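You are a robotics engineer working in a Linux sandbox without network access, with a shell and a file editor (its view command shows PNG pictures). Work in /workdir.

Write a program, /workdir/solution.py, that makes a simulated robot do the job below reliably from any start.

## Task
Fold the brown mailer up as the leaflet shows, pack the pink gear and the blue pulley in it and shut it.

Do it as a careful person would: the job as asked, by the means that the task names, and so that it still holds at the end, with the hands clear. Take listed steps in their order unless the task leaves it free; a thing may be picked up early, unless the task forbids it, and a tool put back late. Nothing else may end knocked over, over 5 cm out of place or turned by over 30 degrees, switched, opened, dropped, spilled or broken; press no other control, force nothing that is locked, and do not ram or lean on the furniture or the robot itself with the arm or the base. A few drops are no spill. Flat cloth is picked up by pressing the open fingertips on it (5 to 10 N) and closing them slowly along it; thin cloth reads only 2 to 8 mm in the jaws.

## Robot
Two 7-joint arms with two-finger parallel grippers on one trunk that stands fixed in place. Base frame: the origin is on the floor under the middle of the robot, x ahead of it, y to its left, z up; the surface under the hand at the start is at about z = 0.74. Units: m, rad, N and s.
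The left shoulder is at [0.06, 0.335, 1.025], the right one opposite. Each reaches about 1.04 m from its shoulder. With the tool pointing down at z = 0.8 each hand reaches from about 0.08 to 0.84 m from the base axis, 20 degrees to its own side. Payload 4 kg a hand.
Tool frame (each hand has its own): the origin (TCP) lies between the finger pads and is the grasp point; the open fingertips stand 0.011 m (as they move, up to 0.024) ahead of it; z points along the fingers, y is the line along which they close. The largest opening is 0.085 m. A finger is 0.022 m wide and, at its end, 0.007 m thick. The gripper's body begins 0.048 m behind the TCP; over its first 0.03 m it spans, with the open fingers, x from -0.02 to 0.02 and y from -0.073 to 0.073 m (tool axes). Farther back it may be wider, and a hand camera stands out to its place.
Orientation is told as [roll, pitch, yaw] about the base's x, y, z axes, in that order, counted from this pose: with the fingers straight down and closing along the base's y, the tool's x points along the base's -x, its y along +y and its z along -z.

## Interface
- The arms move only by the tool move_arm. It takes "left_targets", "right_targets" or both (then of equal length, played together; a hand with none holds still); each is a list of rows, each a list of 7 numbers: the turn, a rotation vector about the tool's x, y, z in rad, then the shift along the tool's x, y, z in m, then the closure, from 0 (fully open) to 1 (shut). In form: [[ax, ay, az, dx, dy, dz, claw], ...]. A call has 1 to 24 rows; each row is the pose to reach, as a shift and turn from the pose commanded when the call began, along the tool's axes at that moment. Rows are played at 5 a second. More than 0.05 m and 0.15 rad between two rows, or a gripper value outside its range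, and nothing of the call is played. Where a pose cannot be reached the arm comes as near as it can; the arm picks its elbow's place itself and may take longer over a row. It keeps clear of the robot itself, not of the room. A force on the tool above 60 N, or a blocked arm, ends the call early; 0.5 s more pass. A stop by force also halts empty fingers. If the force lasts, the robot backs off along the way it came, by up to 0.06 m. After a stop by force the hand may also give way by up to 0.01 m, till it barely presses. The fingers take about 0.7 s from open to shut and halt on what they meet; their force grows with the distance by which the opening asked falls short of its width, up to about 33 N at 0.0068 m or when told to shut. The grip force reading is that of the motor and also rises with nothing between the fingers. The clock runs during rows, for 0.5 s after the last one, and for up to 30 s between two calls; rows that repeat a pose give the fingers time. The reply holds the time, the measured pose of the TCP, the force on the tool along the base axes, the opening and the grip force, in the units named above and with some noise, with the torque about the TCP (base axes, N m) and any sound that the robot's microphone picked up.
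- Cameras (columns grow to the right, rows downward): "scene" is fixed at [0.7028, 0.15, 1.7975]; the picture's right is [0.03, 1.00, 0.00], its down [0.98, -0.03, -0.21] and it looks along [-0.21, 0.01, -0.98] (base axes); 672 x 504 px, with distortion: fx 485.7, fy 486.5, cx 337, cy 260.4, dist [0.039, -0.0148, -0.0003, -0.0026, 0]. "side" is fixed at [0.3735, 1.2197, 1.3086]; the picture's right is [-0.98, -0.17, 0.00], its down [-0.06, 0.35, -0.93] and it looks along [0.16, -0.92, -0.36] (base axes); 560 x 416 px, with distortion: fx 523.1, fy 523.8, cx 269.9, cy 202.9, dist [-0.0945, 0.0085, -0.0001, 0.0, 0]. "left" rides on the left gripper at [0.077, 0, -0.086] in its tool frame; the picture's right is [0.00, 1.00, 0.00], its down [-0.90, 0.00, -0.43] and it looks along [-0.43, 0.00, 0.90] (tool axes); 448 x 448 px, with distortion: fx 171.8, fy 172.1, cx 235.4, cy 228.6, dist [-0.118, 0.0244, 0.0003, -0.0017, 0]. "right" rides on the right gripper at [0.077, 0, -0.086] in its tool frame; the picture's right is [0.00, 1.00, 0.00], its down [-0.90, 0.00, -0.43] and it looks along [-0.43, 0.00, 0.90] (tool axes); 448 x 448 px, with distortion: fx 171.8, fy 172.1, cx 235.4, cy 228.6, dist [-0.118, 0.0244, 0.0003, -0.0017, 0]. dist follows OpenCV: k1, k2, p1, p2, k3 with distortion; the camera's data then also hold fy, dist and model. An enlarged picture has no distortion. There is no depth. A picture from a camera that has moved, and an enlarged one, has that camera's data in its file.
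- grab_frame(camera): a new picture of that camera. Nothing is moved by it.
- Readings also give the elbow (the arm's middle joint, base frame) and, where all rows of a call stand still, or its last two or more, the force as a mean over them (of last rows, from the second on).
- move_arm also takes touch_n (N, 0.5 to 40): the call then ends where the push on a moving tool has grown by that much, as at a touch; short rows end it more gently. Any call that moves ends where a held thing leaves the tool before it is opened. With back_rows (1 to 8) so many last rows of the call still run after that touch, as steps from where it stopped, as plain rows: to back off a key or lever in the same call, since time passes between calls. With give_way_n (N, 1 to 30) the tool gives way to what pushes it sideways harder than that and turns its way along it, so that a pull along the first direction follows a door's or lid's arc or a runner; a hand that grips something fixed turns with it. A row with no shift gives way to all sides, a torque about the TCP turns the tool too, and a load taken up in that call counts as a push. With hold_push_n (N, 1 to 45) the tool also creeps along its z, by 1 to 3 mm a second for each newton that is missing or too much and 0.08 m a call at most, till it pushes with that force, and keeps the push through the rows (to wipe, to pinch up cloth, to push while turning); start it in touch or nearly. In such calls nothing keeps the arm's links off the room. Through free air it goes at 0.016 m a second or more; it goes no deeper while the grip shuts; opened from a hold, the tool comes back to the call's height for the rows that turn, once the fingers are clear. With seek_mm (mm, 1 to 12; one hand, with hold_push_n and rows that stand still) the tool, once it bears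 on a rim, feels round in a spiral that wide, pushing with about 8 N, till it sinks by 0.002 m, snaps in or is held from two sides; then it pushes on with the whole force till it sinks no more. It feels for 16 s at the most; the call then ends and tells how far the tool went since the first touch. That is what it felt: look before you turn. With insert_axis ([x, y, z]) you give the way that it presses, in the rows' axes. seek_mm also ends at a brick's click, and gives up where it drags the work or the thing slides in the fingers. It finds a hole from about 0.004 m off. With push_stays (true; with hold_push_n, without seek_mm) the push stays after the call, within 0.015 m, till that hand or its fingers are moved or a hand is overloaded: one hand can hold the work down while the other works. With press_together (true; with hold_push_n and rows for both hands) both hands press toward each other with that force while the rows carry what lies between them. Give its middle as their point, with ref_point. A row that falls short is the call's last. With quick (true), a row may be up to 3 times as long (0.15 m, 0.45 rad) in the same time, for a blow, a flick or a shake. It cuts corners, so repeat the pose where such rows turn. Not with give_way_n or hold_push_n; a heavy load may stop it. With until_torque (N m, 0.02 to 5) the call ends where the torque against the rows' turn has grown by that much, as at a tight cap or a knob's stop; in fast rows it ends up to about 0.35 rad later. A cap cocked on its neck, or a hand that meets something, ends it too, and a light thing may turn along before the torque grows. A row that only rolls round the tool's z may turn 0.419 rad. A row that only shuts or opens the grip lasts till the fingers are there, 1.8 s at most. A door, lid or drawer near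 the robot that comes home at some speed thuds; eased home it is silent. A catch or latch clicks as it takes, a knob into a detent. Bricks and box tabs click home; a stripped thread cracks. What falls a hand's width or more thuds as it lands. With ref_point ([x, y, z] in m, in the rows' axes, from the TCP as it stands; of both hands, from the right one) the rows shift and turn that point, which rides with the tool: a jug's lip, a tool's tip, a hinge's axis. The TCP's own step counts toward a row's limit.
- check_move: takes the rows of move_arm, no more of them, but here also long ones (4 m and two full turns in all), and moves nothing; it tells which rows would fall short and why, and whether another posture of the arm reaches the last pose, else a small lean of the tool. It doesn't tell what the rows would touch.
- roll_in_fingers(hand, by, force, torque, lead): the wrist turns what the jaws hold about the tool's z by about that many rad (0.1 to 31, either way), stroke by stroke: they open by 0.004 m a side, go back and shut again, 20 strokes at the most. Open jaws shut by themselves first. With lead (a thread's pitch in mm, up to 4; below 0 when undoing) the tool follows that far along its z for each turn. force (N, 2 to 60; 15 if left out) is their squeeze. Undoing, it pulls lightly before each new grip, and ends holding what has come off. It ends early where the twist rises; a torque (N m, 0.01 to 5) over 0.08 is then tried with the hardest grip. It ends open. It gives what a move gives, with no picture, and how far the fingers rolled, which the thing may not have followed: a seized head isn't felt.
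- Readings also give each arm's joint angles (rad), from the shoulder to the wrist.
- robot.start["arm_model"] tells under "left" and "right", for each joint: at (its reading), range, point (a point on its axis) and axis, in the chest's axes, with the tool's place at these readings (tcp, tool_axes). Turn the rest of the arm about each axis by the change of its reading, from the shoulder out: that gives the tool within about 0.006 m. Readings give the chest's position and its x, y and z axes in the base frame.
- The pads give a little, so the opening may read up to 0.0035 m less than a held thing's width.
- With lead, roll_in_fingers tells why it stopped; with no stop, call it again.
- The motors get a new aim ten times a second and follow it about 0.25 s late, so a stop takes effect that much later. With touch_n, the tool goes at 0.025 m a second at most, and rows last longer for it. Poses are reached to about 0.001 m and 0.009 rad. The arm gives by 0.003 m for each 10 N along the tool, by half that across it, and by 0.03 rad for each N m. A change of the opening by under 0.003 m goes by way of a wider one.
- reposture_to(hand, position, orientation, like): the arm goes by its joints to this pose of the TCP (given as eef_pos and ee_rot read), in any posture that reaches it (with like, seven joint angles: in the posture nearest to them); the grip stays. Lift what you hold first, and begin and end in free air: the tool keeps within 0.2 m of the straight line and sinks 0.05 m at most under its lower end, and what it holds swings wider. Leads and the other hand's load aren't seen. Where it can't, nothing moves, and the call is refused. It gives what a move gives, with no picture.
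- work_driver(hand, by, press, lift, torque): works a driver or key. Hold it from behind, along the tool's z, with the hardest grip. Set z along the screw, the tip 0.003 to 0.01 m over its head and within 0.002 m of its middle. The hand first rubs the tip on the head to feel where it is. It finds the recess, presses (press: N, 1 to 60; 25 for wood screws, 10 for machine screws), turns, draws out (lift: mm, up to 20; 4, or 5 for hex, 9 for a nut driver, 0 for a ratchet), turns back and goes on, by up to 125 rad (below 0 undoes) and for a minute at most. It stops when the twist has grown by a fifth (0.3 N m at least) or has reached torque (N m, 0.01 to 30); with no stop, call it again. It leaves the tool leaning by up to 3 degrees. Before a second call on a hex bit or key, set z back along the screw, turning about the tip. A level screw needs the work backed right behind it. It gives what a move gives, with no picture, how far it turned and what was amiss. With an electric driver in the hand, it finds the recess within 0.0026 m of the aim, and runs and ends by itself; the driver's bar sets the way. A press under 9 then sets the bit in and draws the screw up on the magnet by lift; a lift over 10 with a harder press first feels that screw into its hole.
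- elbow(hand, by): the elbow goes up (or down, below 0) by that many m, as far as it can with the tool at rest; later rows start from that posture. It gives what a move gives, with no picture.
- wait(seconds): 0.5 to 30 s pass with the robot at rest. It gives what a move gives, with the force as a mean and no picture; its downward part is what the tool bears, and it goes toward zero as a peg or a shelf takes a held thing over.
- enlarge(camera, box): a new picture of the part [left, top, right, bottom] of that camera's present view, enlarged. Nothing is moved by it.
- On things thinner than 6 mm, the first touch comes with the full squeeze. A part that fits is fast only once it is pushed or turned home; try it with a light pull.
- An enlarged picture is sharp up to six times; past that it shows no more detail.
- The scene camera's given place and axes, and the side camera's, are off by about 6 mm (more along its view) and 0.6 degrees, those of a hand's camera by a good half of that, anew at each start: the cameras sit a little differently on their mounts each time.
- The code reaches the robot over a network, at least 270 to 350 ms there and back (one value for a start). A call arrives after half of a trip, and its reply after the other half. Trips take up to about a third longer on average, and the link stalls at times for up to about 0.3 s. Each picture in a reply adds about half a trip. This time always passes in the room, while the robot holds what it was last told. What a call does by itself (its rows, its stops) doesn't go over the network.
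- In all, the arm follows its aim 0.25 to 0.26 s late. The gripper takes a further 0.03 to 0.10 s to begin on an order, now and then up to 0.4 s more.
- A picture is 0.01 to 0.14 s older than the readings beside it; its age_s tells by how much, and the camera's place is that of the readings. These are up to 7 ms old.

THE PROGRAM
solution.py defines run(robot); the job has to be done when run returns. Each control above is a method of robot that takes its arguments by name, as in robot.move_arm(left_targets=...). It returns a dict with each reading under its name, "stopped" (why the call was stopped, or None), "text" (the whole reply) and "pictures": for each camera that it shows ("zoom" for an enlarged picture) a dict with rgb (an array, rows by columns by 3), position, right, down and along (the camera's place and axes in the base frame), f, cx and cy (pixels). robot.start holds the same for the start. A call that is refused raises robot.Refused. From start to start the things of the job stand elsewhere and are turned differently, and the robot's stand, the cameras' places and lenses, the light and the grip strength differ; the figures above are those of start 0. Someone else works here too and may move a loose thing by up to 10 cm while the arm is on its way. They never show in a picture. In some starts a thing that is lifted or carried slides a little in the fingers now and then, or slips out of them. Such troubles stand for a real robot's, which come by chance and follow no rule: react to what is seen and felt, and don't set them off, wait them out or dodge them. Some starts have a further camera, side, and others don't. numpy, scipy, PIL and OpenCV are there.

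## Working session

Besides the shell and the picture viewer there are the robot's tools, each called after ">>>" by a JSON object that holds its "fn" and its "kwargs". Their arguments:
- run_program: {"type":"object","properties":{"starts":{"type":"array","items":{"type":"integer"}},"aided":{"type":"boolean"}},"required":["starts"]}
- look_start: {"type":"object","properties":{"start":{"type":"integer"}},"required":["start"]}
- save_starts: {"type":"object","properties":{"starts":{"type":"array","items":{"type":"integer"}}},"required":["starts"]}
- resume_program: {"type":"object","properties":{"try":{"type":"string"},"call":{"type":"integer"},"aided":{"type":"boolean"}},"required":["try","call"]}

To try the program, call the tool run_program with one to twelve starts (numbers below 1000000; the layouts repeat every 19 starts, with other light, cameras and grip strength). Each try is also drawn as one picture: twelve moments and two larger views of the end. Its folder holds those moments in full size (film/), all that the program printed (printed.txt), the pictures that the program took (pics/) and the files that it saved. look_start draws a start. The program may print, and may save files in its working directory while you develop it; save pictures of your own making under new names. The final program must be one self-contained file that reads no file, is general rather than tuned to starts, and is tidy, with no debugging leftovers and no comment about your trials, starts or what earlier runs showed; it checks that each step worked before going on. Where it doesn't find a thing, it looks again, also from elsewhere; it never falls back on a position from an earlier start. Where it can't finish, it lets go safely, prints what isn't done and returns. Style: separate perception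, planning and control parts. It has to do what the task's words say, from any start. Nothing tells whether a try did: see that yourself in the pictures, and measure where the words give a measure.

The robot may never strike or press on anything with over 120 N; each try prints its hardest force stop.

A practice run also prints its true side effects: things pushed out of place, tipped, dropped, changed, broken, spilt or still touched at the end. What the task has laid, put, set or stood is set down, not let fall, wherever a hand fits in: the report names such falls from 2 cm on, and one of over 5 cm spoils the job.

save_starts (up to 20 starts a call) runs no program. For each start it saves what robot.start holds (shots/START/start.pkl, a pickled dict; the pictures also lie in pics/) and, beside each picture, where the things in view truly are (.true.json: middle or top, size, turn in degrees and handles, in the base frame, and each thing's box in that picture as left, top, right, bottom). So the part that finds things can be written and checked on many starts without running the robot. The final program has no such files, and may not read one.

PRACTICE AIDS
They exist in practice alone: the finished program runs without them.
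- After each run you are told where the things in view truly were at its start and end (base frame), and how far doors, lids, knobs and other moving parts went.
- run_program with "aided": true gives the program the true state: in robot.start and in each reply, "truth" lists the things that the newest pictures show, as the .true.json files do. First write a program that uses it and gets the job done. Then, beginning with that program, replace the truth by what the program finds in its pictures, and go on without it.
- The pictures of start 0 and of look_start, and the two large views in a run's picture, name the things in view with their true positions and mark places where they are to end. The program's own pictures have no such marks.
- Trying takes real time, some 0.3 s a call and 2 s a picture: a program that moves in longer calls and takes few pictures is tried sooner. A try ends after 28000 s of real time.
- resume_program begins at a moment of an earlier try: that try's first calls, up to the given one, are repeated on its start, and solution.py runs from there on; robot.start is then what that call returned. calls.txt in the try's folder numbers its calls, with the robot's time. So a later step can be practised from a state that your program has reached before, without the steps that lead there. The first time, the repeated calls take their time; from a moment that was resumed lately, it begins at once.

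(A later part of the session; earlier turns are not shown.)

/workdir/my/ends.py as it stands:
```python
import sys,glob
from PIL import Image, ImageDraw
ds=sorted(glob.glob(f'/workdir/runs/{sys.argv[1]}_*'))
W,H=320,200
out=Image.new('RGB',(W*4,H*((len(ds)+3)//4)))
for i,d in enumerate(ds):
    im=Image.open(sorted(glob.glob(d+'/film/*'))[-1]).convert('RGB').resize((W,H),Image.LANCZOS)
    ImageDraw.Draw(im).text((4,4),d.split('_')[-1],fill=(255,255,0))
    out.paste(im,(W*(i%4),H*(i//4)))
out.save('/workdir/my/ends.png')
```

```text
start 466750: the program ran to its end; ended at 677 s after 367 calls; force stops 0; side effects: none; picture: runs/081_start466750/film.png
truly, at the start (base frame, m): brown mailer middle [0.422, -0.152, 0.741], turned -55.0 degrees; pink gear middle [0.521, 0.181, 0.748], turned 149.0 degrees; brown mailer inside top [0.426, -0.15, 0.743], turned -55.0 degrees; blue pulley middle [0.336, -0.344, 0.748], turned 29.0 degrees; refill coil middle [0.48, -0.505, 0.761], turned -90.0 degrees; brown mailer left lid wing middle [0.499, 0.022, 0.741], turned to 0.0 degrees (shut 90.0, open 0.0); brown mailer left back ear middle [0.427, -0.018, 0.741], turned to 0.0 degrees (shut 90.0, open 0.0); humidity meter middle [0.33, -0.49, 0.748], turned -90.0 degrees; brown mailer right inner wall middle [0.528, -0.305, 0.741], turned to -0.0 degrees (shut 90.0, open 0.0); brown mailer right front ear middle [0.418, -0.286, 0.741], turned to -0.0 degrees (shut 90.0, open 0.0); brown mailer left inner wall middle [0.317, 0.0, 0.741], turned to -0.0 degrees (shut 90.0, open 0.0); brown mailer right wall top middle [0.51, -0.278, 0.741], turned to -0.0 degrees (shut 90.0, open 0.0); brown mailer left wall top middle [0.335, -0.027, 0.741],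 turned to -0.0 degrees (shut 90.0, open 0.0); brown mailer left outer wall middle [0.355, -0.054, 0.741], turned to -0.0 degrees (shut 90.0, open 0.0); desiccant pod middle [0.32, -0.58, 0.768], turned -90.0 degrees; brown mailer right outer wall middle [0.49, -0.25, 0.741], turned to -0.0 degrees (shut 90.0, open 0.0)
truly, at the end (base frame, m): brown mailer middle [0.469, -0.063, 0.741], turned -87.0 degrees; pink gear middle [0.484, -0.023, 0.751], turned 160.0 degrees; brown mailer inside top [0.473, -0.062, 0.743], turned -87.0 degrees; blue pulley middle [0.478, -0.093, 0.751], turned 32.0 degrees; heat sink middle [0.43, 0.285, 0.746], turned -93.0 degrees; heat sink middle [0.37, 0.285, 0.746], turned -85.0 degrees; heat sink middle [0.43, 0.345, 0.746], turned -76.0 degrees; heat sink middle [0.37, 0.345, 0.746], turned -98.0 degrees; cooling fan middle [0.295, 0.315, 0.75], turned -100.0 degrees; wireless module middle [0.495, 0.345, 0.746], turned -83.0 degrees; refill coil middle [0.48, -0.505, 0.761], turned -90.0 degrees; humidity meter middle [0.33, -0.49, 0.748], turned -90.0 degrees; brown mailer right wall top middle [0.474, -0.148, 0.802], turned to 90.8 degrees (shut 90.0, open 0.0); brown mailer right front ear middle [0.441, -0.149, 0.773], turned to 89.4 degrees (shut 90.0, open 0.0); desiccant pod middle [0.32, -0.58, 0.768], turned -90.0 degrees; brown mailer right outer wall middle [0.474, -0.151, 0.772], turned to 89.5 degrees (shut 90.0, open 0.0)
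truly, parts that move: brown mailer left lid wing turns from 90 (shut) to 0 (open) degrees: 0 at the start, 0 to 172 on the way, 103.3 at the end; brown mailer left back ear turns from 90 (shut) to 0 (open) degrees: 0 at the start, -0.2 to 151.8 on the way, 89.5 at the end; brown mailer right inner wall turns from 90 (shut) to 0 (open) degrees: -0 at the start, -0.3 to 108.7 on the way, 88.6 at the end; brown mailer right front ear turns from 90 (shut) to 0 (open) degrees: -0 at the start, -30.7 to 141.9 on the way, 89.4 at the end; brown mailer left inner wall turns from 90 (shut) to 0 (open) degrees: -0 at the start, -1.7 to 105.9 on the way, 95.2 at the end; brown mailer right wall top turns from 90 (shut) to 0 (open) degrees: -0 at the start, -0 to 97.1 on the way, 90.8 at the end; brown mailer left wall top turns from 90 (shut) to 0 (open) degrees: -0 at the start, -0.1 to 98.2 on the way, 84.1 at the end; brown mailer left outer wall turns from 90 (shut) to 0 (open) degrees: -0 at the start, -1.8 to 90.5 on the way, 89.6 at the end
The mailer is packed and shut.

start 587876: the program ran to its end; ended at 655 s after 352 calls; force stops 0; side effects: none; picture: runs/081_start587876/film.png
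truly, at the start (base frame, m): brown mailer middle [0.413, -0.039, 0.741], turned -11.0 degrees; pink gear middle [0.334, 0.245, 0.748], turned -156.0 degrees; brown mailer inside top [0.414, -0.035, 0.743], turned -11.0 degrees; blue pulley middle [0.405, -0.275, 0.748], turned -31.0 degrees; brown mailer right lid wing middle [0.543, 0.101, 0.741], turned to 0.0 degrees (shut 90.0, open 0.0); brown mailer lid middle [0.445, 0.12, 0.741], turned to -0.0 degrees (shut 90.0, open 0.0); brown mailer tuck flap middle [0.46, 0.195, 0.741], turned to -0.0 degrees (shut 90.0, open 0.0); brown mailer right back ear middle [0.535, 0.019, 0.741], turned to 0.0 degrees (shut 90.0, open 0.0); brown mailer back wall middle [0.429, 0.041, 0.741], turned to -0.0 degrees (shut 90.0, open 0.0); brown mailer left lid wing middle [0.348, 0.139, 0.741], turned to 0.0 degrees (shut 90.0, open 0.0); brown mailer right outer wall middle [0.53, -0.063, 0.741], turned to -0.0 degrees (shut 90.0, open 0.0); brown mailer right wall top middle [0.563, -0.069, 0.741], turned to -0.0 degrees (shut 90.0, open 0.0); brown mailer right front ear middle [0.503, -0.139, 0.741], turned to -0.0 degrees (shut 90.0, open 0.0); brown mailer left back ear middle [0.324, 0.061, 0.741], turned to 0.0 degrees (shut 90.0, open 0.0); brown mailer right inner wall middle [0.596, -0.076, 0.741], turned to -0.0 degrees (shut 90.0, open 0.0); heat sink middle [0.43, 0.335, 0.746], turned -93.0 degrees
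truly, at the end (base frame, m): brown mailer middle [0.469, -0.063, 0.741], turned -89.0 degrees; pink gear middle [0.484, -0.022, 0.751], turned -156.0 degrees; brown mailer inside top [0.473, -0.063, 0.743], turned -89.0 degrees; blue pulley middle [0.479, -0.092, 0.751], turned -30.0 degrees; heat sink middle [0.43, 0.335, 0.746], turned -93.0 degrees; heat sink middle [0.37, 0.335, 0.746], turned -85.0 degrees; heat sink middle [0.43, 0.395, 0.746], turned -76.0 degrees; heat sink middle [0.37, 0.395, 0.746], turned -98.0 degrees; refill coil middle [0.48, -0.455, 0.761], turned -90.0 degrees; cooling fan middle [0.295, 0.365, 0.75], turned -100.0 degrees; humidity meter middle [0.33, -0.44, 0.748], turned -90.0 degrees; wireless module middle [0.495, 0.395, 0.746], turned -83.0 degrees; brown mailer right wall top middle [0.471, -0.148, 0.803], turned to 83.7 degrees (shut 90.0, open 0.0); brown mailer right front ear middle [0.438, -0.149, 0.773], turned to 89.4 degrees (shut 90.0, open 0.0); desiccant pod middle [0.32, -0.53, 0.768], turned -90.0 degrees; brown mailer right outer wall middle [0.471, -0.152, 0.772], turned to 89.6 degrees (shut 90.0, open 0.0)
truly, parts that move: brown mailer right lid wing turns from 90 (shut) to 0 (open) degrees: 0 at the start, -0.7 to 157.5 on the way, 90.6 at the end; brown mailer lid turns from 90 (shut) to 0 (open) degrees: -0 at the start, -0.1 to 91.4 on the way, 91.4 at the end; brown mailer tuck flap turns from 90 (shut) to 0 (open) degrees: -0 at the start, -0 to 108.4 on the way, 88 at the end; brown mailer right back ear turns from 90 (shut) to 0 (open) degrees: 0 at the start, -0.8 to 158.9 on the way, 89.5 at the end; brown mailer back wall turns from 90 (shut) to 0 (open) degrees: -0 at the start, -0.1 to 130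 on the way, 91.3 at the end; brown mailer left lid wing turns from 90 (shut) to 0 (open) degrees: 0 at the start, 0 to 172 on the way, 102.3 at the end; brown mailer right outer wall turns from 90 (shut) to 0 (open) degrees: -0 at the start, -2.6 to 90.4 on the way, 89.6 at the end; brown mailer right wall top turns from 90 (shut) to 0 (open) degrees: -0 at the start, -0 to 98.3 on the way, 83.7 at the end
The mailer is packed and shut.

start 310838: the program ran to its end; ended at 645 s after 338 calls; force stops 0; side effects: none; picture: runs/081_start310838/film.png
truly, at the start (base frame, m): brown mailer middle [0.498, -0.115, 0.741], turned -2.0 degrees; pink gear middle [0.377, 0.264, 0.748], turned -77.0 degrees; brown mailer inside top [0.498, -0.111, 0.743], turned -2.0 degrees; blue pulley middle [0.317, -0.362, 0.748], turned -170.0 degrees; brown mailer tuck flap middle [0.506, 0.124, 0.741], turned to -0.0 degrees (shut 90.0, open 0.0); brown mailer lid middle [0.504, 0.047, 0.741], turned to -0.0 degrees (shut 90.0, open 0.0); brown mailer right lid wing middle [0.603, 0.044, 0.741], turned to 0.0 degrees (shut 90.0, open 0.0); brown mailer left lid wing middle [0.404, 0.051, 0.741], turned to 0.0 degrees (shut 90.0, open 0.0); brown mailer back wall middle [0.501, -0.033, 0.741], turned to -0.0 degrees (shut 90.0, open 0.0); brown mailer right back ear middle [0.608, -0.038, 0.741], turned to 0.0 degrees (shut 90.0, open 0.0); refill coil middle [0.48, -0.455, 0.761], turned -90.0 degrees; brown mailer left back ear middle [0.394, -0.031, 0.741], turned to 0.0 degrees (shut 90.0, open 0.0); heat sink middle [0.43, 0.335, 0.746], turned -93.0 degrees; brown mailer right outer wall middle [0.617, -0.119, 0.741], turned to -0.0 degrees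 (shut 90.0, open 0.0); brown mailer front wall middle [0.495, -0.197, 0.741], turned to 0.0 degrees (shut 90.0, open 0.0); humidity meter middle [0.33, -0.44, 0.748], turned -90.0 degrees
truly, at the end (base frame, m): brown mailer middle [0.469, -0.065, 0.741], turned -87.0 degrees; pink gear middle [0.488, -0.022, 0.751], turned -156.0 degrees; brown mailer inside top [0.473, -0.065, 0.743], turned -87.0 degrees; blue pulley middle [0.485, -0.094, 0.751], turned 13.0 degrees; heat sink middle [0.37, 0.335, 0.746], turned -85.0 degrees; heat sink middle [0.43, 0.335, 0.746], turned -93.0 degrees; heat sink middle [0.37, 0.395, 0.746], turned -98.0 degrees; heat sink middle [0.43, 0.395, 0.746], turned -76.0 degrees; refill coil middle [0.48, -0.455, 0.761], turned -90.0 degrees; cooling fan middle [0.295, 0.365, 0.75], turned -100.0 degrees; humidity meter middle [0.33, -0.44, 0.748], turned -90.0 degrees; wireless module middle [0.495, 0.395, 0.746], turned -83.0 degrees; brown mailer right wall top middle [0.474, -0.15, 0.803], turned to 88.6 degrees (shut 90.0, open 0.0); brown mailer right front ear middle [0.441, -0.152, 0.773], turned to 89.4 degrees (shut 90.0, open 0.0); desiccant pod middle [0.32, -0.53, 0.768], turned -90.0 degrees; brown mailer right outer wall middle [0.474, -0.154, 0.772], turned to 89.5 degrees (shut 90.0, open 0.0)
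truly, parts that move: brown mailer tuck flap turns from 90 (shut) to 0 (open) degrees: -0 at the start, -0 to 109 on the way, 88 at the end; brown mailer lid turns from 90 (shut) to 0 (open) degrees: -0 at the start, -0.1 to 91.4 on the way, 91.4 at the end; brown mailer right lid wing turns from 90 (shut) to 0 (open) degrees: 0 at the start, -0.8 to 158.2 on the way, 90.9 at the end; brown mailer left lid wing turns from 90 (shut) to 0 (open) degrees: 0 at the start, 0 to 172 on the way, 101.6 at the end; brown mailer back wall turns from 90 (shut) to 0 (open) degrees: -0 at the start, -0.2 to 130 on the way, 91.3 at the end; brown mailer right back ear turns from 90 (shut) to 0 (open) degrees: 0 at the start, -0.6 to 153.9 on the way, 89.5 at the end; brown mailer left back ear turns from 90 (shut) to 0 (open) degrees: 0 at the start, 0 to 147.9 on the way, 89.5 at the end; brown mailer right outer wall turns from 90 (shut) to 0 (open) degrees: -0 at the start, -2.8 to 90.3 on the way, 89.5 at the end
The mailer is packed and shut.

start 477925: the program ran to its end; ended at 685 s after 385 calls; force stops 0; side effects: none; picture: runs/081_start477925/film.png
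truly, at the start (base frame, m): brown mailer middle [0.395, -0.067, 0.741], turned -79.0 degrees; pink gear middle [0.336, 0.233, 0.748], turned 103.0 degrees; brown mailer inside top [0.399, -0.066, 0.743], turned -79.0 degrees; blue pulley middle [0.625, -0.215, 0.748], turned 32.0 degrees; brown mailer right inner wall middle [0.43, -0.249, 0.741], turned to -0.0 degrees (shut 90.0, open 0.0); brown mailer right wall top middle [0.424, -0.217, 0.741], turned to -0.0 degrees (shut 90.0, open 0.0); brown mailer right back ear middle [0.494, -0.157, 0.741], turned to 0.0 degrees (shut 90.0, open 0.0); brown mailer right outer wall middle [0.417, -0.183, 0.741], turned to -0.0 degrees (shut 90.0, open 0.0); brown mailer right lid wing middle [0.573, -0.133, 0.741], turned to 0.0 degrees (shut 90.0, open 0.0); brown mailer right front ear middle [0.336, -0.187, 0.741], turned to -0.0 degrees (shut 90.0, open 0.0); brown mailer back wall middle [0.475, -0.051, 0.741], turned to -0.0 degrees (shut 90.0, open 0.0); heat sink middle [0.48, 0.335, 0.746], turned -93.0 degrees; brown mailer lid middle [0.554, -0.036, 0.741], turned to -0.0 degrees (shut 90.0, open 0.0); heat sink middle [0.42, 0.335, 0.746], turned -85.0 degrees; refill coil middle [0.53, -0.455, 0.761], turned -90.0 degrees; brown mailer left lid wing middle [0.535, 0.062, 0.741], turned to 0.0 degrees (shut 90.0, open 0.0)
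truly, at the end (base frame, m): brown mailer middle [0.47, -0.059, 0.741], turned -88.0 degrees; pink gear middle [0.487, -0.017, 0.751], turned 111.0 degrees; brown mailer inside top [0.474, -0.059, 0.743], turned -88.0 degrees; blue pulley middle [0.481, -0.089, 0.751], turned 65.0 degrees; heat sink middle [0.42, 0.335, 0.746], turned -85.0 degrees; cooling fan middle [0.345, 0.365, 0.75], turned -100.0 degrees; humidity meter middle [0.38, -0.44, 0.748], turned -90.0 degrees; heat sink middle [0.48, 0.335, 0.746], turned -93.0 degrees; heat sink middle [0.42, 0.395, 0.746], turned -98.0 degrees; heat sink middle [0.48, 0.395, 0.746], turned -76.0 degrees; refill coil middle [0.53, -0.455, 0.761], turned -90.0 degrees; brown mailer right wall top middle [0.472, -0.144, 0.803], turned to 87.0 degrees (shut 90.0, open 0.0); desiccant pod middle [0.37, -0.53, 0.768], turned -90.0 degrees; wireless module middle [0.545, 0.395, 0.746], turned -83.0 degrees; brown mailer right front ear middle [0.44, -0.145, 0.773], turned to 89.4 degrees (shut 90.0, open 0.0); brown mailer right outer wall middle [0.472, -0.148, 0.772], turned to 89.5 degrees (shut 90.0, open 0.0)
truly, parts that move: brown mailer right inner wall turns from 90 (shut) to 0 (open) degrees: -0 at the start, -0.6 to 109.3 on the way, 92.3 at the end; brown mailer right wall top turns from 90 (shut) to 0 (open) degrees: -0 at the start, -0.1 to 97.1 on the way, 87 at the end; brown mailer right back ear turns from 90 (shut) to 0 (open) degrees: 0 at the start, -0.9 to 149.9 on the way, 89.5 at the end; brown mailer right outer wall turns from 90 (shut) to 0 (open) degrees: -0 at the start, -3.8 to 90.2 on the way, 89.5 at the end; brown mailer right lid wing turns from 90 (shut) to 0 (open) degrees: 0 at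 the start, -0.8 to 155.9 on the way, 89.7 at the end; brown mailer right front ear turns from 90 (shut) to 0 (open) degrees: -0 at the start, -27.6 to 144.6 on the way, 89.4 at the end; brown mailer back wall turns from 90 (shut) to 0 (open) degrees: -0 at the start, -1 to 130.1 on the way, 91.3 at the end; brown mailer lid turns from 90 (shut) to 0 (open) degrees: -0 at the start, -0 to 91.4 on the way, 91.4 at the end
The mailer is packed and shut.

start 680865: the program ran to its end; ended at 621 s after 327 calls; force stops 0; side effects: none; picture: runs/081_start680865/film.png
truly, at the start (base frame, m): brown mailer middle [0.48, -0.02, 0.741], turned -23.0 degrees; pink gear middle [0.491, 0.316, 0.748], turned -117.0 degrees; brown mailer inside top [0.482, -0.017, 0.743], turned -23.0 degrees; blue pulley middle [0.46, -0.273, 0.748], turned -47.0 degrees; humidity meter middle [0.43, -0.39, 0.748], turned -90.0 degrees; brown mailer right front ear middle [0.548, -0.136, 0.741], turned to -0.0 degrees (shut 90.0, open 0.0); refill coil middle [0.58, -0.405, 0.761], turned -90.0 degrees; brown mailer front wall middle [0.448, -0.096, 0.741], turned to 0.0 degrees (shut 90.0, open 0.0); desiccant pod middle [0.42, -0.48, 0.768], turned -90.0 degrees; brown mailer left lid wing middle [0.452, 0.168, 0.741], turned to 0.0 degrees (shut 90.0, open 0.0); brown mailer right outer wall middle [0.59, -0.067, 0.741], turned to -0.0 degrees (shut 90.0, open 0.0); brown mailer tuck flap middle [0.573, 0.2, 0.741], turned to -0.0 degrees (shut 90.0, open 0.0); brown mailer right wall top middle [0.621, -0.08, 0.741], turned to -0.0 degrees (shut 90.0, open 0.0); heat sink middle [0.47, 0.385, 0.746], turned -85.0 degrees; brown mailer right inner wall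 middle [0.651, -0.093, 0.741], turned to -0.0 degrees (shut 90.0, open 0.0); brown mailer lid middle [0.543, 0.129, 0.741], turned to -0.0 degrees (shut 90.0, open 0.0)
truly, at the end (base frame, m): brown mailer middle [0.471, 0.06, 0.741], turned -94.0 degrees; pink gear middle [0.491, 0.097, 0.751], turned 158.0 degrees; brown mailer inside top [0.475, 0.059, 0.743], turned -94.0 degrees; blue pulley middle [0.483, 0.028, 0.751], turned 9.0 degrees; humidity meter middle [0.43, -0.39, 0.748], turned -90.0 degrees; cooling fan middle [0.395, 0.415, 0.75], turned -100.0 degrees; heat sink middle [0.47, 0.385, 0.746], turned -85.0 degrees; desiccant pod middle [0.42, -0.48, 0.768], turned -90.0 degrees; heat sink middle [0.47, 0.445, 0.746], turned -98.0 degrees; brown mailer left wall top middle [0.477, 0.145, 0.803], turned to 86.2 degrees (shut 90.0, open 0.0); heat sink middle [0.53, 0.385, 0.746], turned -93.0 degrees; brown mailer left front ear middle [0.444, 0.147, 0.773], turned to 89.4 degrees (shut 90.0, open 0.0); heat sink middle [0.53, 0.445, 0.746], turned -76.0 degrees; brown mailer left outer wall middle [0.477, 0.148, 0.772], turned to 89.6 degrees (shut 90.0, open 0.0); brown mailer left lid wing middle [0.477, 0.137, 0.778], turned to 89.1 degrees (shut 90.0, open 0.0); brown mailer left inner wall middle [0.476, 0.141, 0.773], turned to 93.1 degrees (shut 90.0, open 0.0)
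truly, parts that move: brown mailer right front ear turns from 90 (shut) to 0 (open) degrees: -0 at the start, -30.5 to 144.9 on the way, 89.4 at the end; brown mailer front wall turns from 90 (shut) to 0 (open) degrees: 0 at the start, 0 to 149.4 on the way, 83.4 at the end; brown mailer left lid wing turns from 90 (shut) to 0 (open) degrees: 0 at the start, -0.8 to 154.7 on the way, 89.1 at the end; brown mailer right outer wall turns from 90 (shut) to 0 (open) degrees: -0 at the start, -2.6 to 90.3 on the way, 89.5 at the end; brown mailer tuck flap turns from 90 (shut) to 0 (open) degrees: -0 at the start, -0 to 111.4 on the way, 88 at the end; brown mailer right wall top turns from 90 (shut) to 0 (open) degrees: -0 at the start, -0 to 97.9 on the way, 88.8 at the end; brown mailer right inner wall turns from 90 (shut) to 0 (open) degrees: -0 at the start, -0 to 108.7 on the way, 90.5 at the end; brown mailer lid turns from 90 (shut) to 0 (open) degrees: -0 at the start, -0 to 91.4 on the way, 91.4 at the end
The mailer is packed and shut.

start 130759: the program ran to its end; ended at 680 s after 380 calls; force stops 0; side effects: none; picture: runs/081_start130759/film.png
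truly, at the start (base frame, m): brown mailer middle [0.442, -0.027, 0.741], turned -79.0 degrees; pink gear middle [0.668, 0.165, 0.748], turned -8.0 degrees; brown mailer inside top [0.446, -0.027, 0.743], turned -79.0 degrees; blue pulley middle [0.696, -0.239, 0.748], turned 82.0 degrees; heat sink middle [0.48, 0.335, 0.746], turned -93.0 degrees; brown mailer left inner wall middle [0.405, 0.155, 0.741], turned to -0.0 degrees (shut 90.0, open 0.0); brown mailer right inner wall middle [0.479, -0.21, 0.741], turned to -0.0 degrees (shut 90.0, open 0.0); heat sink middle [0.42, 0.335, 0.746], turned -85.0 degrees; brown mailer right wall top middle [0.472, -0.177, 0.741], turned to -0.0 degrees (shut 90.0, open 0.0); brown mailer left wall top middle [0.412, 0.122, 0.741], turned to -0.0 degrees (shut 90.0, open 0.0); brown mailer left back ear middle [0.499, 0.094, 0.741], turned to 0.0 degrees (shut 90.0, open 0.0); brown mailer right outer wall middle [0.466, -0.144, 0.741], turned to -0.0 degrees (shut 90.0, open 0.0); brown mailer left lid wing middle [0.581, 0.102, 0.741], turned to 0.0 degrees (shut 90.0, open 0.0); brown mailer left outer wall middle [0.418, 0.089, 0.741], turned to -0.0 degrees (shut 90.0, open 0.0); heat sink middle [0.48, 0.395, 0.746], turned -76.0 degrees; wireless module middle [0.545, 0.395, 0.746], turned -83.0 degrees
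truly, at the end (base frame, m): brown mailer middle [0.471, -0.06, 0.741], turned -92.0 degrees; pink gear middle [0.494, -0.02, 0.751], turned -34.0 degrees; brown mailer inside top [0.475, -0.06, 0.743], turned -92.0 degrees; blue pulley middle [0.485, -0.092, 0.751], turned 80.0 degrees; heat sink middle [0.42, 0.335, 0.746], turned -85.0 degrees; cooling fan middle [0.345, 0.365, 0.75], turned -100.0 degrees; heat sink middle [0.48, 0.335, 0.746], turned -93.0 degrees; heat sink middle [0.42, 0.395, 0.746], turned -98.0 degrees; humidity meter middle [0.38, -0.44, 0.748], turned -90.0 degrees; heat sink middle [0.48, 0.395, 0.746], turned -76.0 degrees; brown mailer right wall top middle [0.469, -0.146, 0.803], turned to 83.6 degrees (shut 90.0, open 0.0); refill coil middle [0.53, -0.455, 0.761], turned -90.0 degrees; desiccant pod middle [0.37, -0.53, 0.768], turned -90.0 degrees; wireless module middle [0.545, 0.395, 0.746], turned -83.0 degrees; brown mailer right front ear middle [0.436, -0.145, 0.773], turned to 89.4 degrees (shut 90.0, open 0.0); brown mailer right outer wall middle [0.469, -0.149, 0.772], turned to 89.6 degrees (shut 90.0, open 0.0)
truly, parts that move: brown mailer left inner wall turns from 90 (shut) to 0 (open) degrees: -0 at the start, -0 to 100.7 on the way, 90.2 at the end; brown mailer right inner wall turns from 90 (shut) to 0 (open) degrees: -0 at the start, -1.2 to 109.7 on the way, 95.7 at the end; brown mailer right wall top turns from 90 (shut) to 0 (open) degrees: -0 at the start, -0.7 to 97.9 on the way, 83.6 at the end; brown mailer left wall top turns from 90 (shut) to 0 (open) degrees: -0 at the start, -0 to 98.1 on the way, 89.1 at the end; brown mailer left back ear turns from 90 (shut) to 0 (open) degrees: 0 at the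 start, 0 to 151.3 on the way, 89.5 at the end; brown mailer right outer wall turns from 90 (shut) to 0 (open) degrees: -0 at the start, -3.9 to 90.4 on the way, 89.6 at the end; brown mailer left lid wing turns from 90 (shut) to 0 (open) degrees: 0 at the start, 0 to 172 on the way, 103.2 at the end; brown mailer left outer wall turns from 90 (shut) to 0 (open) degrees: -0 at the start, -0.4 to 90.5 on the way, 89.5 at the end
The mailer is packed and shut.

start 718449: the program ran to its end; ended at 669 s after 361 calls; force stops 0; side effects: none; picture: runs/081_start718449/film.png
truly, at the start (base frame, m): brown mailer middle [0.406, 0.007, 0.741], turned -94.0 degrees; pink gear middle [0.58, 0.185, 0.748], turned -122.0 degrees; brown mailer inside top [0.41, 0.006, 0.743], turned -94.0 degrees; blue pulley middle [0.69, -0.21, 0.748], turned 51.0 degrees; desiccant pod middle [0.37, -0.53, 0.768], turned -90.0 degrees; brown mailer left wall top middle [0.417, 0.159, 0.741], turned to -0.0 degrees (shut 90.0, open 0.0); brown mailer left outer wall middle [0.414, 0.125, 0.741], turned to -0.0 degrees (shut 90.0, open 0.0); brown mailer left inner wall middle [0.419, 0.192, 0.741], turned to -0.0 degrees (shut 90.0, open 0.0); brown mailer left back ear middle [0.494, 0.108, 0.741], turned to 0.0 degrees (shut 90.0, open 0.0); brown mailer left front ear middle [0.333, 0.12, 0.741], turned to -0.0 degrees (shut 90.0, open 0.0); filament clip middle [0.38, -0.595, 0.746], turned -80.0 degrees; filament clip middle [0.38, -0.65, 0.746], turned -105.0 degrees; brown mailer left lid wing middle [0.575, 0.094, 0.741], turned to 0.0 degrees (shut 90.0, open 0.0); brown mailer back wall middle [0.488, 0.001, 0.741], turned to -0.0 degrees (shut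 90.0, open 0.0); humidity meter middle [0.38, -0.44, 0.748], turned -90.0 degrees; brown mailer front wall middle [0.324, 0.012, 0.741], turned to 0.0 degrees (shut 90.0, open 0.0)
truly, at the end (base frame, m): brown mailer middle [0.472, -0.06, 0.741], turned -88.0 degrees; pink gear middle [0.488, -0.018, 0.751], turned -150.0 degrees; brown mailer inside top [0.476, -0.06, 0.743], turned -88.0 degrees; blue pulley middle [0.487, -0.09, 0.751], turned 61.0 degrees; heat sink middle [0.42, 0.335, 0.746], turned -85.0 degrees; cooling fan middle [0.345, 0.365, 0.75], turned -100.0 degrees; heat sink middle [0.48, 0.335, 0.746], turned -93.0 degrees; humidity meter middle [0.38, -0.44, 0.748], turned -90.0 degrees; heat sink middle [0.42, 0.395, 0.746], turned -98.0 degrees; heat sink middle [0.48, 0.395, 0.746], turned -76.0 degrees; brown mailer right wall top middle [0.476, -0.145, 0.803], turned to 85.6 degrees (shut 90.0, open 0.0); refill coil middle [0.53, -0.455, 0.761], turned -90.0 degrees; desiccant pod middle [0.37, -0.53, 0.768], turned -90.0 degrees; wireless module middle [0.545, 0.395, 0.746], turned -83.0 degrees; brown mailer right front ear middle [0.443, -0.147, 0.773], turned to 89.4 degrees (shut 90.0, open 0.0); brown mailer right outer wall middle [0.476, -0.149, 0.772], turned to 89.6 degrees (shut 90.0, open 0.0)
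truly, parts that move: brown mailer left wall top turns from 90 (shut) to 0 (open) degrees: -0 at the start, -0.2 to 97.3 on the way, 86.1 at the end; brown mailer left outer wall turns from 90 (shut) to 0 (open) degrees: -0 at the start, -3.4 to 90.3 on the way, 89.5 at the end; brown mailer left inner wall turns from 90 (shut) to 0 (open) degrees: -0 at the start, -0.2 to 109.5 on the way, 93.2 at the end; brown mailer left back ear turns from 90 (shut) to 0 (open) degrees: 0 at the start, -0.8 to 148.7 on the way, 89.5 at the end; brown mailer left front ear turns from 90 (shut) to 0 (open) degrees: -0 at the start, -34.7 to 143.9 on the way, 89.4 at the end; brown mailer left lid wing turns from 90 (shut) to 0 (open) degrees: 0 at the start, 0 to 172 on the way, 102.1 at the end; brown mailer back wall turns from 90 (shut) to 0 (open) degrees: -0 at the start, -0.1 to 129.9 on the way, 91.3 at the end; brown mailer front wall turns from 90 (shut) to 0 (open) degrees: 0 at the start, 0 to 150.3 on the way, 83.1 at the end
The mailer is packed and shut.

start 314263: the program ran to its end; ended at 704 s after 367 calls; force stops 0; side effects: none; picture: runs/081_start314263/film.png
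truly, at the start (base frame, m): brown mailer middle [0.488, -0.082, 0.741], turned -58.0 degrees; pink gear middle [0.369, 0.232, 0.748], turned 98.0 degrees; brown mailer inside top [0.491, -0.08, 0.743], turned -58.0 degrees; blue pulley middle [0.483, -0.364, 0.748], turned 163.0 degrees; refill coil middle [0.53, -0.505, 0.761], turned -90.0 degrees; brown mailer left lid wing middle [0.572, 0.088, 0.741], turned to 0.0 degrees (shut 90.0, open 0.0); brown mailer left back ear middle [0.499, 0.052, 0.741], turned to 0.0 degrees (shut 90.0, open 0.0); brown mailer left wall top middle [0.406, 0.047, 0.741], turned to -0.0 degrees (shut 90.0, open 0.0); brown mailer left outer wall middle [0.424, 0.018, 0.741], turned to -0.0 degrees (shut 90.0, open 0.0); brown mailer left inner wall middle [0.389, 0.075, 0.741], turned to -0.0 degrees (shut 90.0, open 0.0); brown mailer lid middle [0.625, 0.004, 0.741], turned to -0.0 degrees (shut 90.0, open 0.0); brown mailer right inner wall middle [0.587, -0.239, 0.741], turned to -0.0 degrees (shut 90.0, open 0.0); humidity meter middle [0.38, -0.49, 0.748], turned -90.0 degrees; brown mailer back wall middle [0.557, -0.038, 0.741], turned to -0.0 degrees (shut 90.0, open 0.0); heat sink middle [0.48, 0.285, 0.746], turned -93.0 degrees; brown mailer tuck flap middle [0.69, 0.045, 0.741], turned to -0.0 degrees (shut 90.0, open 0.0)
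truly, at the end (base frame, m): brown mailer middle [0.466, -0.056, 0.741], turned -91.0 degrees; pink gear middle [0.488, -0.017, 0.751], turned 15.0 degrees; brown mailer inside top [0.47, -0.056, 0.743], turned -91.0 degrees; blue pulley middle [0.477, -0.087, 0.751], turned -163.0 degrees; heat sink middle [0.42, 0.285, 0.746], turned -85.0 degrees; cooling fan middle [0.345, 0.315, 0.75], turned -100.0 degrees; heat sink middle [0.42, 0.345, 0.746], turned -98.0 degrees; heat sink middle [0.48, 0.285, 0.746], turned -93.0 degrees; heat sink middle [0.48, 0.345, 0.746], turned -76.0 degrees; humidity meter middle [0.38, -0.49, 0.748], turned -90.0 degrees; wireless module middle [0.545, 0.345, 0.746], turned -83.0 degrees; refill coil middle [0.53, -0.505, 0.761], turned -90.0 degrees; brown mailer right wall top middle [0.464, -0.141, 0.803], turned to 86.0 degrees (shut 90.0, open 0.0); desiccant pod middle [0.37, -0.58, 0.768], turned -90.0 degrees; brown mailer right front ear middle [0.432, -0.14, 0.773], turned to 89.4 degrees (shut 90.0, open 0.0); brown mailer right outer wall middle [0.464, -0.145, 0.772], turned to 89.5 degrees (shut 90.0, open 0.0)
truly, parts that move: brown mailer left lid wing turns from 90 (shut) to 0 (open) degrees: 0 at the start, -0.1 to 172 on the way, 103.2 at the end; brown mailer left back ear turns from 90 (shut) to 0 (open) degrees: 0 at the start, 0 to 149.9 on the way, 89.5 at the end; brown mailer left wall top turns from 90 (shut) to 0 (open) degrees: -0 at the start, -0.6 to 97.7 on the way, 84.6 at the end; brown mailer left outer wall turns from 90 (shut) to 0 (open) degrees: -0 at the start, -4 to 90.4 on the way, 89.6 at the end; brown mailer left inner wall turns from 90 (shut) to 0 (open) degrees: -0 at the start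, -0.6 to 109 on the way, 94.7 at the end; brown mailer lid turns from 90 (shut) to 0 (open) degrees: -0 at the start, -0 to 91.2 on the way, 91.2 at the end; brown mailer right inner wall turns from 90 (shut) to 0 (open) degrees: -0 at the start, -0.8 to 109.3 on the way, 93.3 at the end; brown mailer back wall turns from 90 (shut) to 0 (open) degrees: -0 at the start, -1.1 to 129.6 on the way, 91.3 at the end
The mailer is packed and shut.

start 20125: the program ran to its end; ended at 666 s after 365 calls; force stops 0; side effects: none; picture: runs/081_start20125/film.png
truly, at the start (base frame, m): brown mailer middle [0.432, 0.0, 0.741], turned -79.0 degrees; pink gear middle [0.36, 0.316, 0.748], turned 160.0 degrees; brown mailer inside top [0.436, 0.001, 0.743], turned -79.0 degrees; blue pulley middle [0.333, -0.246, 0.748], turned 138.0 degrees; brown mailer left inner wall middle [0.396, 0.183, 0.741], turned to -0.0 degrees (shut 90.0, open 0.0); brown mailer left wall top middle [0.403, 0.15, 0.741], turned to -0.0 degrees (shut 90.0, open 0.0); brown mailer left back ear middle [0.49, 0.121, 0.741], turned to 0.0 degrees (shut 90.0, open 0.0); heat sink middle [0.48, 0.435, 0.746], turned -93.0 degrees; brown mailer left outer wall middle [0.409, 0.117, 0.741], turned to -0.0 degrees (shut 90.0, open 0.0); brown mailer left lid wing middle [0.572, 0.129, 0.741], turned to 0.0 degrees (shut 90.0, open 0.0); heat sink middle [0.42, 0.435, 0.746], turned -85.0 degrees; brown mailer right wall top middle [0.461, -0.15, 0.741], turned to -0.0 degrees (shut 90.0, open 0.0); brown mailer right inner wall middle [0.467, -0.182, 0.741], turned to -0.0 degrees (shut 90.0, open 0.0); brown mailer right outer wall middle [0.454, -0.117, 0.741], turned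 to -0.0 degrees (shut 90.0, open 0.0); brown mailer right front ear middle [0.373, -0.121, 0.741], turned to -0.0 degrees (shut 90.0, open 0.0); heat sink middle [0.48, 0.495, 0.746], turned -76.0 degrees
truly, at the end (base frame, m): brown mailer middle [0.47, 0.06, 0.741], turned -93.0 degrees; pink gear middle [0.484, 0.1, 0.751], turned 122.0 degrees; brown mailer inside top [0.474, 0.06, 0.743], turned -93.0 degrees; blue pulley middle [0.476, 0.028, 0.751], turned -128.0 degrees; humidity meter middle [0.38, -0.34, 0.748], turned -90.0 degrees; heat sink middle [0.42, 0.435, 0.746], turned -85.0 degrees; desiccant pod middle [0.37, -0.43, 0.768], turned -90.0 degrees; heat sink middle [0.48, 0.435, 0.746], turned -93.0 degrees; cooling fan middle [0.345, 0.465, 0.75], turned -100.0 degrees; refill coil middle [0.53, -0.355, 0.761], turned -90.0 degrees; heat sink middle [0.42, 0.495, 0.746], turned -98.0 degrees; heat sink middle [0.48, 0.495, 0.746], turned -76.0 degrees; brown mailer left wall top middle [0.474, 0.146, 0.803], turned to 89.7 degrees (shut 90.0, open 0.0); brown mailer left front ear middle [0.441, 0.147, 0.773], turned to 89.4 degrees (shut 90.0, open 0.0); brown mailer left outer wall middle [0.474, 0.149, 0.772], turned to 89.5 degrees (shut 90.0, open 0.0); wireless module middle [0.545, 0.495, 0.746], turned -83.0 degrees
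truly, parts that move: brown mailer left inner wall turns from 90 (shut) to 0 (open) degrees: -0 at the start, -0.8 to 106.1 on the way, 89.6 at the end; brown mailer left wall top turns from 90 (shut) to 0 (open) degrees: -0 at the start, -0.6 to 98 on the way, 89.7 at the end; brown mailer left back ear turns from 90 (shut) to 0 (open) degrees: 0 at the start, 0 to 151.6 on the way, 89.5 at the end; brown mailer left outer wall turns from 90 (shut) to 0 (open) degrees: -0 at the start, -2.2 to 90.6 on the way, 89.5 at the end; brown mailer left lid wing turns from 90 (shut) to 0 (open) degrees: 0 at the start, -0.7 to 153.3 on the way, 89 at the end; brown mailer right wall top turns from 90 (shut) to 0 (open) degrees: -0 at the start, -0.1 to 96.4 on the way, 83.1 at the end; brown mailer right inner wall turns from 90 (shut) to 0 (open) degrees: -0 at the start, -0.1 to 108.6 on the way, 96.2 at the end; brown mailer right outer wall turns from 90 (shut) to 0 (open) degrees: -0 at the start, -2.4 to 90.3 on the way, 89.6 at the end
The mailer is packed and shut.
```

```bash
cd /workdir/my && python3 ends.py 081 && md5sum ../solution.py && tail -9 ../solution.py && grep -c DEV0 ../solution.py; ls ../runs | tail -13; ls ../runs/081_start68374 ../runs/081_start68374/film; cat ../runs/081_*/printed.txt | sort | uniq -c
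```

```text
12e6a1a0560e033aaef64f00e9b0e2d1  ../solution.py


def run(robot):
    job = Job(robot)
    steps = job.steps()
    while steps and job.attempt(*steps[0]):
        steps.pop(0)
    job.withdraw()
    print('Not done: ' + ', '.join(what for what, _ in steps) + '.' if steps else 'The mailer is packed and shut.')
0
080_start927449
081_start130759
081_start144775
081_start199114
081_start20125
081_start310838
081_start314263
081_start466750
081_start477925
081_start587876
081_start680865
081_start68374
081_start718449
../runs/081_start68374:
calls.txt
film
film.png
pics
printed.txt
solution.py

../runs/081_start68374/film:
00_0s.png
01_65s.png
02_106s.png
03_171s.png
04_291s.png
05_351s.png
06_434s.png
07_507s.png
08_550s.png
09_595s.png
10_657s.png
11_714s.png
     12 The mailer is packed and shut.
```

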